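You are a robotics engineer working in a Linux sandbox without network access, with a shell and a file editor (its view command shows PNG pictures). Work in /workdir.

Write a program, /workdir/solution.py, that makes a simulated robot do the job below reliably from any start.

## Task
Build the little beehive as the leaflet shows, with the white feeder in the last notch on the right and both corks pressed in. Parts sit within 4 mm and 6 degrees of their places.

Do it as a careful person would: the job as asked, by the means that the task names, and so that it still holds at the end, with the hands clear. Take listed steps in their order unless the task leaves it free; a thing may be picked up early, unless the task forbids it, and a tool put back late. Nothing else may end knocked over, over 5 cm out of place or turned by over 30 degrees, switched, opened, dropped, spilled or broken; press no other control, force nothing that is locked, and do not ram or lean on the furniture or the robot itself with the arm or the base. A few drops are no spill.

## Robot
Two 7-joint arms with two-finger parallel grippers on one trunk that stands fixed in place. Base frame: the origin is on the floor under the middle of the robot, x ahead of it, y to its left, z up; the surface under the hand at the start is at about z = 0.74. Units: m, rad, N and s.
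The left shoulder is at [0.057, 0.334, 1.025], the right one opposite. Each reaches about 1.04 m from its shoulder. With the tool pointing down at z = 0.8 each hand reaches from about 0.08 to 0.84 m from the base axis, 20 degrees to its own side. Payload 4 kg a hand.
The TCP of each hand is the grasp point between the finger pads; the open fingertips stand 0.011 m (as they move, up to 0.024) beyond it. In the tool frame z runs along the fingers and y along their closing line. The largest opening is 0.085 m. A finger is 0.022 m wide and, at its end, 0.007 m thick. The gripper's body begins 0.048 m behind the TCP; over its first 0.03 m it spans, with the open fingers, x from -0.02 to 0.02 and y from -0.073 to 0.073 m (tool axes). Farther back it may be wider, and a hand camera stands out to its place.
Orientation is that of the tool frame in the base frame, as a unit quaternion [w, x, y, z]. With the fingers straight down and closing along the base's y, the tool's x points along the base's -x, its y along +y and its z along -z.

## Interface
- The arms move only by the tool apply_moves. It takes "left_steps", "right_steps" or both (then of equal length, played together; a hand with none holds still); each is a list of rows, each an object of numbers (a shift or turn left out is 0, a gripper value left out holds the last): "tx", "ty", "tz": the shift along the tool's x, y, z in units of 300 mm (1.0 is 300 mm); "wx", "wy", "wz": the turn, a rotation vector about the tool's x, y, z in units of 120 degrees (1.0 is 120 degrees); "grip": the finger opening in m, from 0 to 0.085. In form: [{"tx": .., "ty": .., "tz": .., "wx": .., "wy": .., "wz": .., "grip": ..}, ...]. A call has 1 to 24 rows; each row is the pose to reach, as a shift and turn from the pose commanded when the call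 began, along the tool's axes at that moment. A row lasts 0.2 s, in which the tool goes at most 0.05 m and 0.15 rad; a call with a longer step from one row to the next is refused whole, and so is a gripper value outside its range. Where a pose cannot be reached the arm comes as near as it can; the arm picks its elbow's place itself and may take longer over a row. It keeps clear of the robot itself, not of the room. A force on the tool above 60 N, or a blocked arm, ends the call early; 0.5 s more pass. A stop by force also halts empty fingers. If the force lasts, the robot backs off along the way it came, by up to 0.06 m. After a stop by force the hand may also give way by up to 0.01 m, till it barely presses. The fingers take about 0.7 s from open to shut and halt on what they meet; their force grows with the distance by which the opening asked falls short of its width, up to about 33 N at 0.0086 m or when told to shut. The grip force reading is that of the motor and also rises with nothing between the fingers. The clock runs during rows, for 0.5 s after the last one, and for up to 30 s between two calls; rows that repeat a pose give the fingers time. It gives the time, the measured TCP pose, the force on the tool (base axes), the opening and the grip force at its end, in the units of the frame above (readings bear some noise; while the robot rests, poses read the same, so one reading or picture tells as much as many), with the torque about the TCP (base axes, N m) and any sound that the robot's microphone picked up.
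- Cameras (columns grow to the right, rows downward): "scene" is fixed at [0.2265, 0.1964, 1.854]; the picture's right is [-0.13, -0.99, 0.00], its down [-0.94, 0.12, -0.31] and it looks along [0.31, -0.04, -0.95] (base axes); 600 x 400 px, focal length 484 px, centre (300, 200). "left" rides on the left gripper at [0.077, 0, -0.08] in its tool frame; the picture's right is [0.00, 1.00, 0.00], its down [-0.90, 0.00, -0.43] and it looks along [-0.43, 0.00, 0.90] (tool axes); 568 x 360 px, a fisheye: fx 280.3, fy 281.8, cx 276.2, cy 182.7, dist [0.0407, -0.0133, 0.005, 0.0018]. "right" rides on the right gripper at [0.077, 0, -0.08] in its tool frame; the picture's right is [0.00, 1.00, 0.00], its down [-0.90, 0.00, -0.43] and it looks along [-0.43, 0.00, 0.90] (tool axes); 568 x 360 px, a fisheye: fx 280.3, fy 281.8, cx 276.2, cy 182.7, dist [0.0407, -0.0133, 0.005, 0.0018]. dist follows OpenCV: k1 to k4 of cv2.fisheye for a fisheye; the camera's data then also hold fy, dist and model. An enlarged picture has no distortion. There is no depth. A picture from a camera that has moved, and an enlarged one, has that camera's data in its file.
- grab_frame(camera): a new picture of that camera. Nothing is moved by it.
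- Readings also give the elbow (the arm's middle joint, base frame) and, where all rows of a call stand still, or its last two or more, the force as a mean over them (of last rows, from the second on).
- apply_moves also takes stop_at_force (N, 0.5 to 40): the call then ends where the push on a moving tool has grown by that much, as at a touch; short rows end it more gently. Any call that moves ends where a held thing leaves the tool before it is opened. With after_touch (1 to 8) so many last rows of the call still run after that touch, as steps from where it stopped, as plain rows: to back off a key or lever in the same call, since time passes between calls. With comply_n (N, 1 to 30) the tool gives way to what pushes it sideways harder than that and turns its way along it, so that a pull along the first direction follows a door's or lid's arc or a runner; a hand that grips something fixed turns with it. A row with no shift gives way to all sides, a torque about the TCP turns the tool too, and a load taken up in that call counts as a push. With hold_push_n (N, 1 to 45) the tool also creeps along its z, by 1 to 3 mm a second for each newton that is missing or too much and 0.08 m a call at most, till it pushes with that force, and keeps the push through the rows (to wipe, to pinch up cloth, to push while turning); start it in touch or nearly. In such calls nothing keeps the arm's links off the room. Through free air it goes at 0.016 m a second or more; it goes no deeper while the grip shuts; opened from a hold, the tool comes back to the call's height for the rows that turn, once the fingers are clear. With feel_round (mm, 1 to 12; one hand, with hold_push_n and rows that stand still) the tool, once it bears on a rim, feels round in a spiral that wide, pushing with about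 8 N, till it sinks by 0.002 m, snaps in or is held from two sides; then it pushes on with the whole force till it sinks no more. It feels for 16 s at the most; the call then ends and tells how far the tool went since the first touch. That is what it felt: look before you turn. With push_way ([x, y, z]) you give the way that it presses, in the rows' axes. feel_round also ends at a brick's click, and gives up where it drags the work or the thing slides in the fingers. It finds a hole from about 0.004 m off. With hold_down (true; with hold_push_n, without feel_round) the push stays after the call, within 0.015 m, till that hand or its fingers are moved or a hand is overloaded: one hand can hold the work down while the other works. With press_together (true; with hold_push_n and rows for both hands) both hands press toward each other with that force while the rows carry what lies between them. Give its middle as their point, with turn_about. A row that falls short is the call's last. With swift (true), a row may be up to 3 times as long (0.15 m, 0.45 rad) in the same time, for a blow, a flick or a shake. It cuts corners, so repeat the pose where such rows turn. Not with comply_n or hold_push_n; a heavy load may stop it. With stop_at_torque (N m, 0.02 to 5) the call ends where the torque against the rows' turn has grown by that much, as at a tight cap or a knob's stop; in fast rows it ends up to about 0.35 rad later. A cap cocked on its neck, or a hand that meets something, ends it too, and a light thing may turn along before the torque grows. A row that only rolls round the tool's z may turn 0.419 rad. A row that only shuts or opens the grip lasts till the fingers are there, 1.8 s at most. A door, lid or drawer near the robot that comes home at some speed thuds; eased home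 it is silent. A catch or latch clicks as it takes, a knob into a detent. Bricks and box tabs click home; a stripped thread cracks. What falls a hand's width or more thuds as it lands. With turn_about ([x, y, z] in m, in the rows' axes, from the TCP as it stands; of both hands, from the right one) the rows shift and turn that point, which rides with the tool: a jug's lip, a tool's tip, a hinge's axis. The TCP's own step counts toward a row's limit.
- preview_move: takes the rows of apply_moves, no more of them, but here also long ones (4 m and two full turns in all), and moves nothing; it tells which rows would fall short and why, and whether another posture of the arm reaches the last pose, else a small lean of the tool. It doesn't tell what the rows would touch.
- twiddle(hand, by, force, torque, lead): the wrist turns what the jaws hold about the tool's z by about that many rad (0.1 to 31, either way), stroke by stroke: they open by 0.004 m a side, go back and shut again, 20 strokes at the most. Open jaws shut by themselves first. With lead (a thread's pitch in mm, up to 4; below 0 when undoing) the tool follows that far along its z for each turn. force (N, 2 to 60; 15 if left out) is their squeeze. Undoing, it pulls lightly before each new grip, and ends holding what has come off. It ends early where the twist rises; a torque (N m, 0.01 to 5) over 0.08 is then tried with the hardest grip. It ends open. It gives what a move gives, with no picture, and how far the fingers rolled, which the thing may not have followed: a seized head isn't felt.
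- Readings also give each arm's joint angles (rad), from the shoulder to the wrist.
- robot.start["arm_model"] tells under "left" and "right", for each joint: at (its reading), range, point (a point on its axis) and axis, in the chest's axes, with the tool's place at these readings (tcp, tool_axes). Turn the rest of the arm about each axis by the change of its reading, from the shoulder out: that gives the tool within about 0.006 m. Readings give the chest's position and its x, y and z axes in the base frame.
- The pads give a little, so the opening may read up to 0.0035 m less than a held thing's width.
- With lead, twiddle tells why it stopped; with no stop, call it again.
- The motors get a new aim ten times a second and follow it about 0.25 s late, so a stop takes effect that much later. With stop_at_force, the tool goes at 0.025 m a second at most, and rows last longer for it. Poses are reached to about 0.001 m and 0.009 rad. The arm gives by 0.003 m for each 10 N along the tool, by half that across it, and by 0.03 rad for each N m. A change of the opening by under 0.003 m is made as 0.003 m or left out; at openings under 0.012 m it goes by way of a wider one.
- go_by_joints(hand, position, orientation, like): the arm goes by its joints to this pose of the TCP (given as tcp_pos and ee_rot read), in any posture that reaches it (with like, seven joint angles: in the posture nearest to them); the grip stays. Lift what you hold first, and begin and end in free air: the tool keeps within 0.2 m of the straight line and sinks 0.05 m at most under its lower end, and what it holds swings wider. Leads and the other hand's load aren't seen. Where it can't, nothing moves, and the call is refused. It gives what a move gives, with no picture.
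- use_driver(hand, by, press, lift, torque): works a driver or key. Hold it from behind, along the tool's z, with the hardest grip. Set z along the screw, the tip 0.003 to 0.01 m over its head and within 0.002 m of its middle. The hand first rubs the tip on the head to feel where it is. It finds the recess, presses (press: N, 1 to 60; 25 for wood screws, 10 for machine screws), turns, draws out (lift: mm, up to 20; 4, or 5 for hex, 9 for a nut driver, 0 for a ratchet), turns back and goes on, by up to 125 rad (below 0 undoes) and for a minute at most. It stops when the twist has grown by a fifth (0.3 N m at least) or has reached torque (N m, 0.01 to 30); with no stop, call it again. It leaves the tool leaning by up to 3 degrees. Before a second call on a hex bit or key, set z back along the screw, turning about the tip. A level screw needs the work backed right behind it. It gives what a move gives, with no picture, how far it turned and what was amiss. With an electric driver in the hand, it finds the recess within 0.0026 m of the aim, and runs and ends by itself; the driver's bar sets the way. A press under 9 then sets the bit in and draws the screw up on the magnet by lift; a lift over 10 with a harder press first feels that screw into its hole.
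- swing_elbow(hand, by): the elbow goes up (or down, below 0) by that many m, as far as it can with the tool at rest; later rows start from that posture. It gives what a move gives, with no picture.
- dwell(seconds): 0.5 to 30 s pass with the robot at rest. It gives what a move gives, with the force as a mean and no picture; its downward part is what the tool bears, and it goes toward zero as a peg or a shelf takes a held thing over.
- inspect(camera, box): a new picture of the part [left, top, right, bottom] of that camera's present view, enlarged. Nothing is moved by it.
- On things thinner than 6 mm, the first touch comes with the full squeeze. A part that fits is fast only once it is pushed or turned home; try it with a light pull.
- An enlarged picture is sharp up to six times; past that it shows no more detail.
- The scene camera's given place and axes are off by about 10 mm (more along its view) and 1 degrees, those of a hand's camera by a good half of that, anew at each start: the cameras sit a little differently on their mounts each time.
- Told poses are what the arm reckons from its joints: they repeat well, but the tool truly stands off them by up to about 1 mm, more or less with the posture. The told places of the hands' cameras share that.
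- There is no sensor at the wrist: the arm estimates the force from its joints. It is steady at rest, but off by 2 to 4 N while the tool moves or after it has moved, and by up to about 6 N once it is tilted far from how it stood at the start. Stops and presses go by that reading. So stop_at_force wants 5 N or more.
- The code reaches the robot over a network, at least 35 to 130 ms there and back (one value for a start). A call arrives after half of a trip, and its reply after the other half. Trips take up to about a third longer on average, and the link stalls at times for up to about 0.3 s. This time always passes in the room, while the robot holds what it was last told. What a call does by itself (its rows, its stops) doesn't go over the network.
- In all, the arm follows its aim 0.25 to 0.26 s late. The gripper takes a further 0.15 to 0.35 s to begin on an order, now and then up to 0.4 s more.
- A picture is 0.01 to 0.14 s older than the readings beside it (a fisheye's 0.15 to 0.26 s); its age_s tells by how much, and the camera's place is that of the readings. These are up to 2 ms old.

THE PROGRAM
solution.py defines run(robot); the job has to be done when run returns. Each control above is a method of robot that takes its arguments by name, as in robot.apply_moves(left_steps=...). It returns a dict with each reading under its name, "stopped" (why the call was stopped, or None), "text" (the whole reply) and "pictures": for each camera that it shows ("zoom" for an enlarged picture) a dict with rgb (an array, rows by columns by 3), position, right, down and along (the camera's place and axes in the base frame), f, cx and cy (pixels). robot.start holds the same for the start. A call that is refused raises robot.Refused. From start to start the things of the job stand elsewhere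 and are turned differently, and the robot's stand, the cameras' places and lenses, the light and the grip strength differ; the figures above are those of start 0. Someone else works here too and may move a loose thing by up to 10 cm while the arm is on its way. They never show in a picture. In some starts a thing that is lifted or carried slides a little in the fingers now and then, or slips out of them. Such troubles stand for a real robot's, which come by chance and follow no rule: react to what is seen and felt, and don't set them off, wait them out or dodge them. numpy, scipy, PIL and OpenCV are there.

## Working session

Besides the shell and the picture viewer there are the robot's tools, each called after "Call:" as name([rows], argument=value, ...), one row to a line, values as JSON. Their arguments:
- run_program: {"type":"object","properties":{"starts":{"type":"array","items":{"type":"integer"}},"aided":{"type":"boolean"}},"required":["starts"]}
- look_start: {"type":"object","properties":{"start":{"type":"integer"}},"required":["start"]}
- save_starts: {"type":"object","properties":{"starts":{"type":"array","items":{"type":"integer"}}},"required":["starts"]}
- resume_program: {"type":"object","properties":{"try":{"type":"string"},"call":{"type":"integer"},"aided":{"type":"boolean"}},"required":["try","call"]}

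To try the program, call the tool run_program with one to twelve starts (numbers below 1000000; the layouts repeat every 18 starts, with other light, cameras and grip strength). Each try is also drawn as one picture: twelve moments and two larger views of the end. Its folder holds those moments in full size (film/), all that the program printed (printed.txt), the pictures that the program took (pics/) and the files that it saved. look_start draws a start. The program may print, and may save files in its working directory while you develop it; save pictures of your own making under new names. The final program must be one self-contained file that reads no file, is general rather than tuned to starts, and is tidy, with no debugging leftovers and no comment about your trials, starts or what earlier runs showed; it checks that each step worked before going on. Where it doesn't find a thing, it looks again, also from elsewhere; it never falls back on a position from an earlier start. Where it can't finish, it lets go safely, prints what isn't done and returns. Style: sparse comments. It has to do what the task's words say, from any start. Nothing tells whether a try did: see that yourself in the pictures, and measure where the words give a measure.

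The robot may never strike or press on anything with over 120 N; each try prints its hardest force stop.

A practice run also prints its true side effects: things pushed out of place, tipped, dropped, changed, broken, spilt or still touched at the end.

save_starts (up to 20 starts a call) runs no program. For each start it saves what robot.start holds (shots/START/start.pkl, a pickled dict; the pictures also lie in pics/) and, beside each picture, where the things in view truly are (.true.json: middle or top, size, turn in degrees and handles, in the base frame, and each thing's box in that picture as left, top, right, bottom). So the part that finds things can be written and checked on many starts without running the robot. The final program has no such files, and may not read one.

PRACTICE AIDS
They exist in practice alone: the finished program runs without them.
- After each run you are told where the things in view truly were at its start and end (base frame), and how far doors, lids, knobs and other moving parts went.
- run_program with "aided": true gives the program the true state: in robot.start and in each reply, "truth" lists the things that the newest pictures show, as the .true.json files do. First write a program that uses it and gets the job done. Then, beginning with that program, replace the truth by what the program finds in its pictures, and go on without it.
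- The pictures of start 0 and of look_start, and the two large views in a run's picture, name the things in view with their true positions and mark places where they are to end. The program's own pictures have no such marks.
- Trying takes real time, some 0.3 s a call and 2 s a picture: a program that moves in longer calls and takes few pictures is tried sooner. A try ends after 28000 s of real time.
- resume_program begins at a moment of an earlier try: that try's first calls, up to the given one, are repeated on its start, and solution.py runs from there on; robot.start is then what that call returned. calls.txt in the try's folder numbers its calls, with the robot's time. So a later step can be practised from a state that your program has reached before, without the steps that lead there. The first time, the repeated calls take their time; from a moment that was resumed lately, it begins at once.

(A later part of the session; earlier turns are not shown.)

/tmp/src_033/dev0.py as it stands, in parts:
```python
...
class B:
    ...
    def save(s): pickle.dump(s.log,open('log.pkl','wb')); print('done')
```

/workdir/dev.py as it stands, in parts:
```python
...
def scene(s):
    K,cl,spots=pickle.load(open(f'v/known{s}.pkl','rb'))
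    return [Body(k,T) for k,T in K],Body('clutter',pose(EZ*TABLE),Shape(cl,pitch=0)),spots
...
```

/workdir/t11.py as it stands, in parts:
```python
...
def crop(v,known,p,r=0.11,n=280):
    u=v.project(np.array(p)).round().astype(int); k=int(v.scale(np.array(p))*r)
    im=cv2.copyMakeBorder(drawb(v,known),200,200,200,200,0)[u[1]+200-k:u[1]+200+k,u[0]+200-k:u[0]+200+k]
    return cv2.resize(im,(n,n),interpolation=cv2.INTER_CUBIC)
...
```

```bash
cd /workdir && sed -n 1244,1280p solution.py; ls runs/035_start307/film | head -3; ls runs/035_start307/pics | head -4; python3 -c "
from PIL import Image, ImageDraw
import glob
o=Image.new('RGB',(1800,1200))
for k,s in enumerate((307,313,308,311)):
    p=sorted(glob.glob('runs/035_start%d/pics/*scene.png'%s))[0]
    i=Image.open(p).convert('RGB').crop((160,70,550,330)).resize((900,600),Image.LANCZOS)
    ImageDraw.Draw(i).text((5,5),p,fill=(0,255,255))
    o.paste(i,(k%2*900,k//2*600))
o.save('v/starts4.png')"
```

```text
    def call(self, control, goal=None, **arguments):
        try:
            reply = getattr(self.robot, control)(**arguments)
        except self.robot.Refused as refusal:
            raise Blocked(f"{control} was refused") from refusal
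        self.readings.update(reply)
        self.heard = str(reply.get("heard", ""))
        if goal is not None:
            # The measured pose scatters round the commanded one, from which the next rows count.
            reached = not reply["stopped"] and not apart(goal, self.pose, 0.002 + 0.0005 * max(norm(self.force), 2), 0.03)
            self.commanded = between(goal, self.pose, 0.3 * (norm(self.force) < 6) if reached else 1)
        if "left the tool" in (reply.get("stopped") or ""):
            raise Slipped("a part slipped out")
        return reply

    def move(self, *poses, pace=0.045, **options):
        """Goes straight from pose to pose; tells whether nothing stopped it."""
        way = [self.commanded]
        for T in poses:
            start, (far, angle) = way[-1], gap(way[-1], T)
            if far > 0.6:
                raise Trouble("too far for a straight move")
            count = int(max(far / pace, angle / 0.13)) + 1
            way += [between(start, T, (k + 1) / count) for k in range(count)]
        for leg in (way[k:k + 24] for k in range(1, len(way), 24)):
            rows = [dict(zip(("tx", "ty", "tz", "wx", "wy", "wz"), np.r_[D[:3, 3] / 0.3, rotvec(D) * 1.5 / PI].tolist()))
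                    for D in inv(self.commanded) @ leg]
            if self.call("apply_moves", leg[-1], **{f"{self.name}_steps": rows}, **options)["stopped"]:
                return False
        return True

    def feel(self, *poses, pace=0.005, force=TOUCH):
        return self.move(*poses, pace=pace, stop_at_force=force)

    def grip(self, opening):
        self.call("apply_moves", **{f"{self.name}_steps": [{"grip": float(np.clip(opening, 0, 0.085))}]})

00_0s.png
01_38s.png
02_87s.png
000_left.json
000_left.png
000_right.json
000_right.png
```

View /workdir/v/starts4.png

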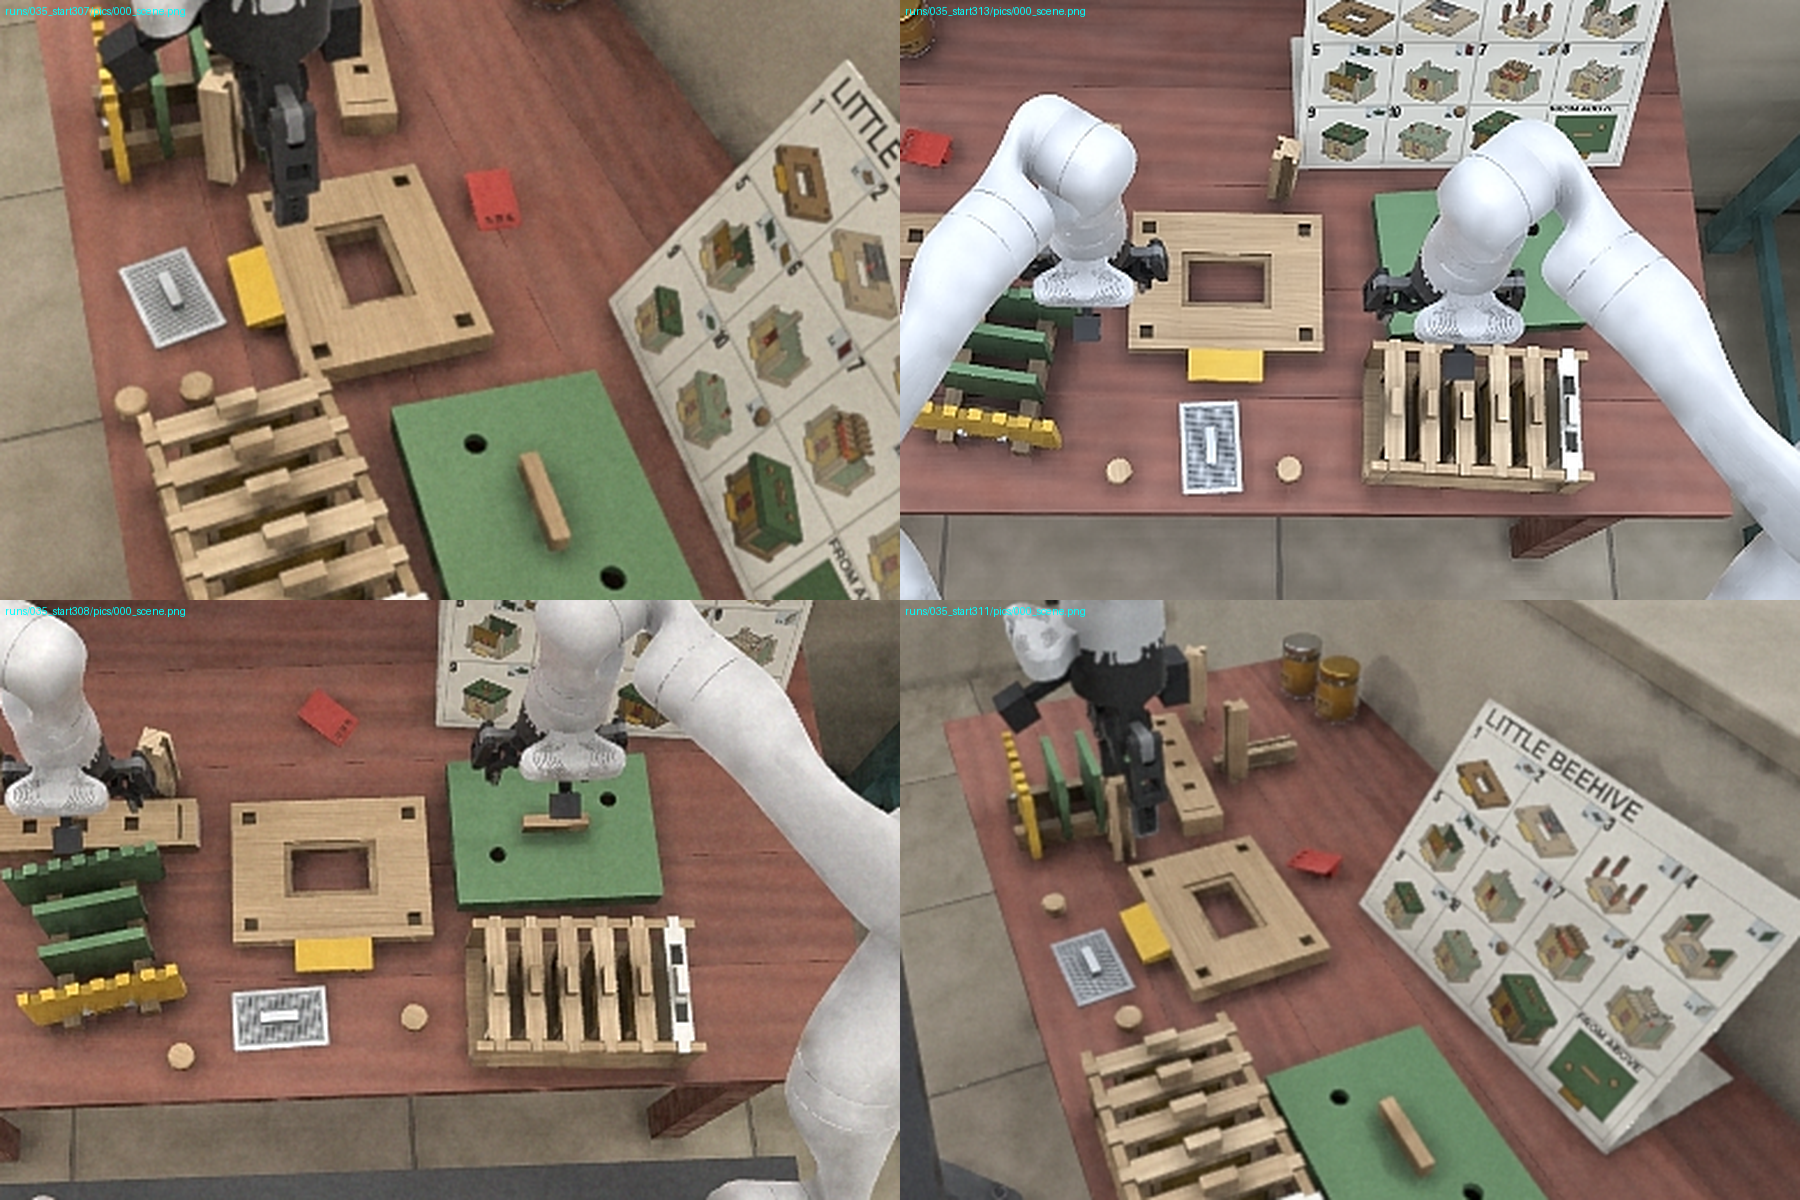

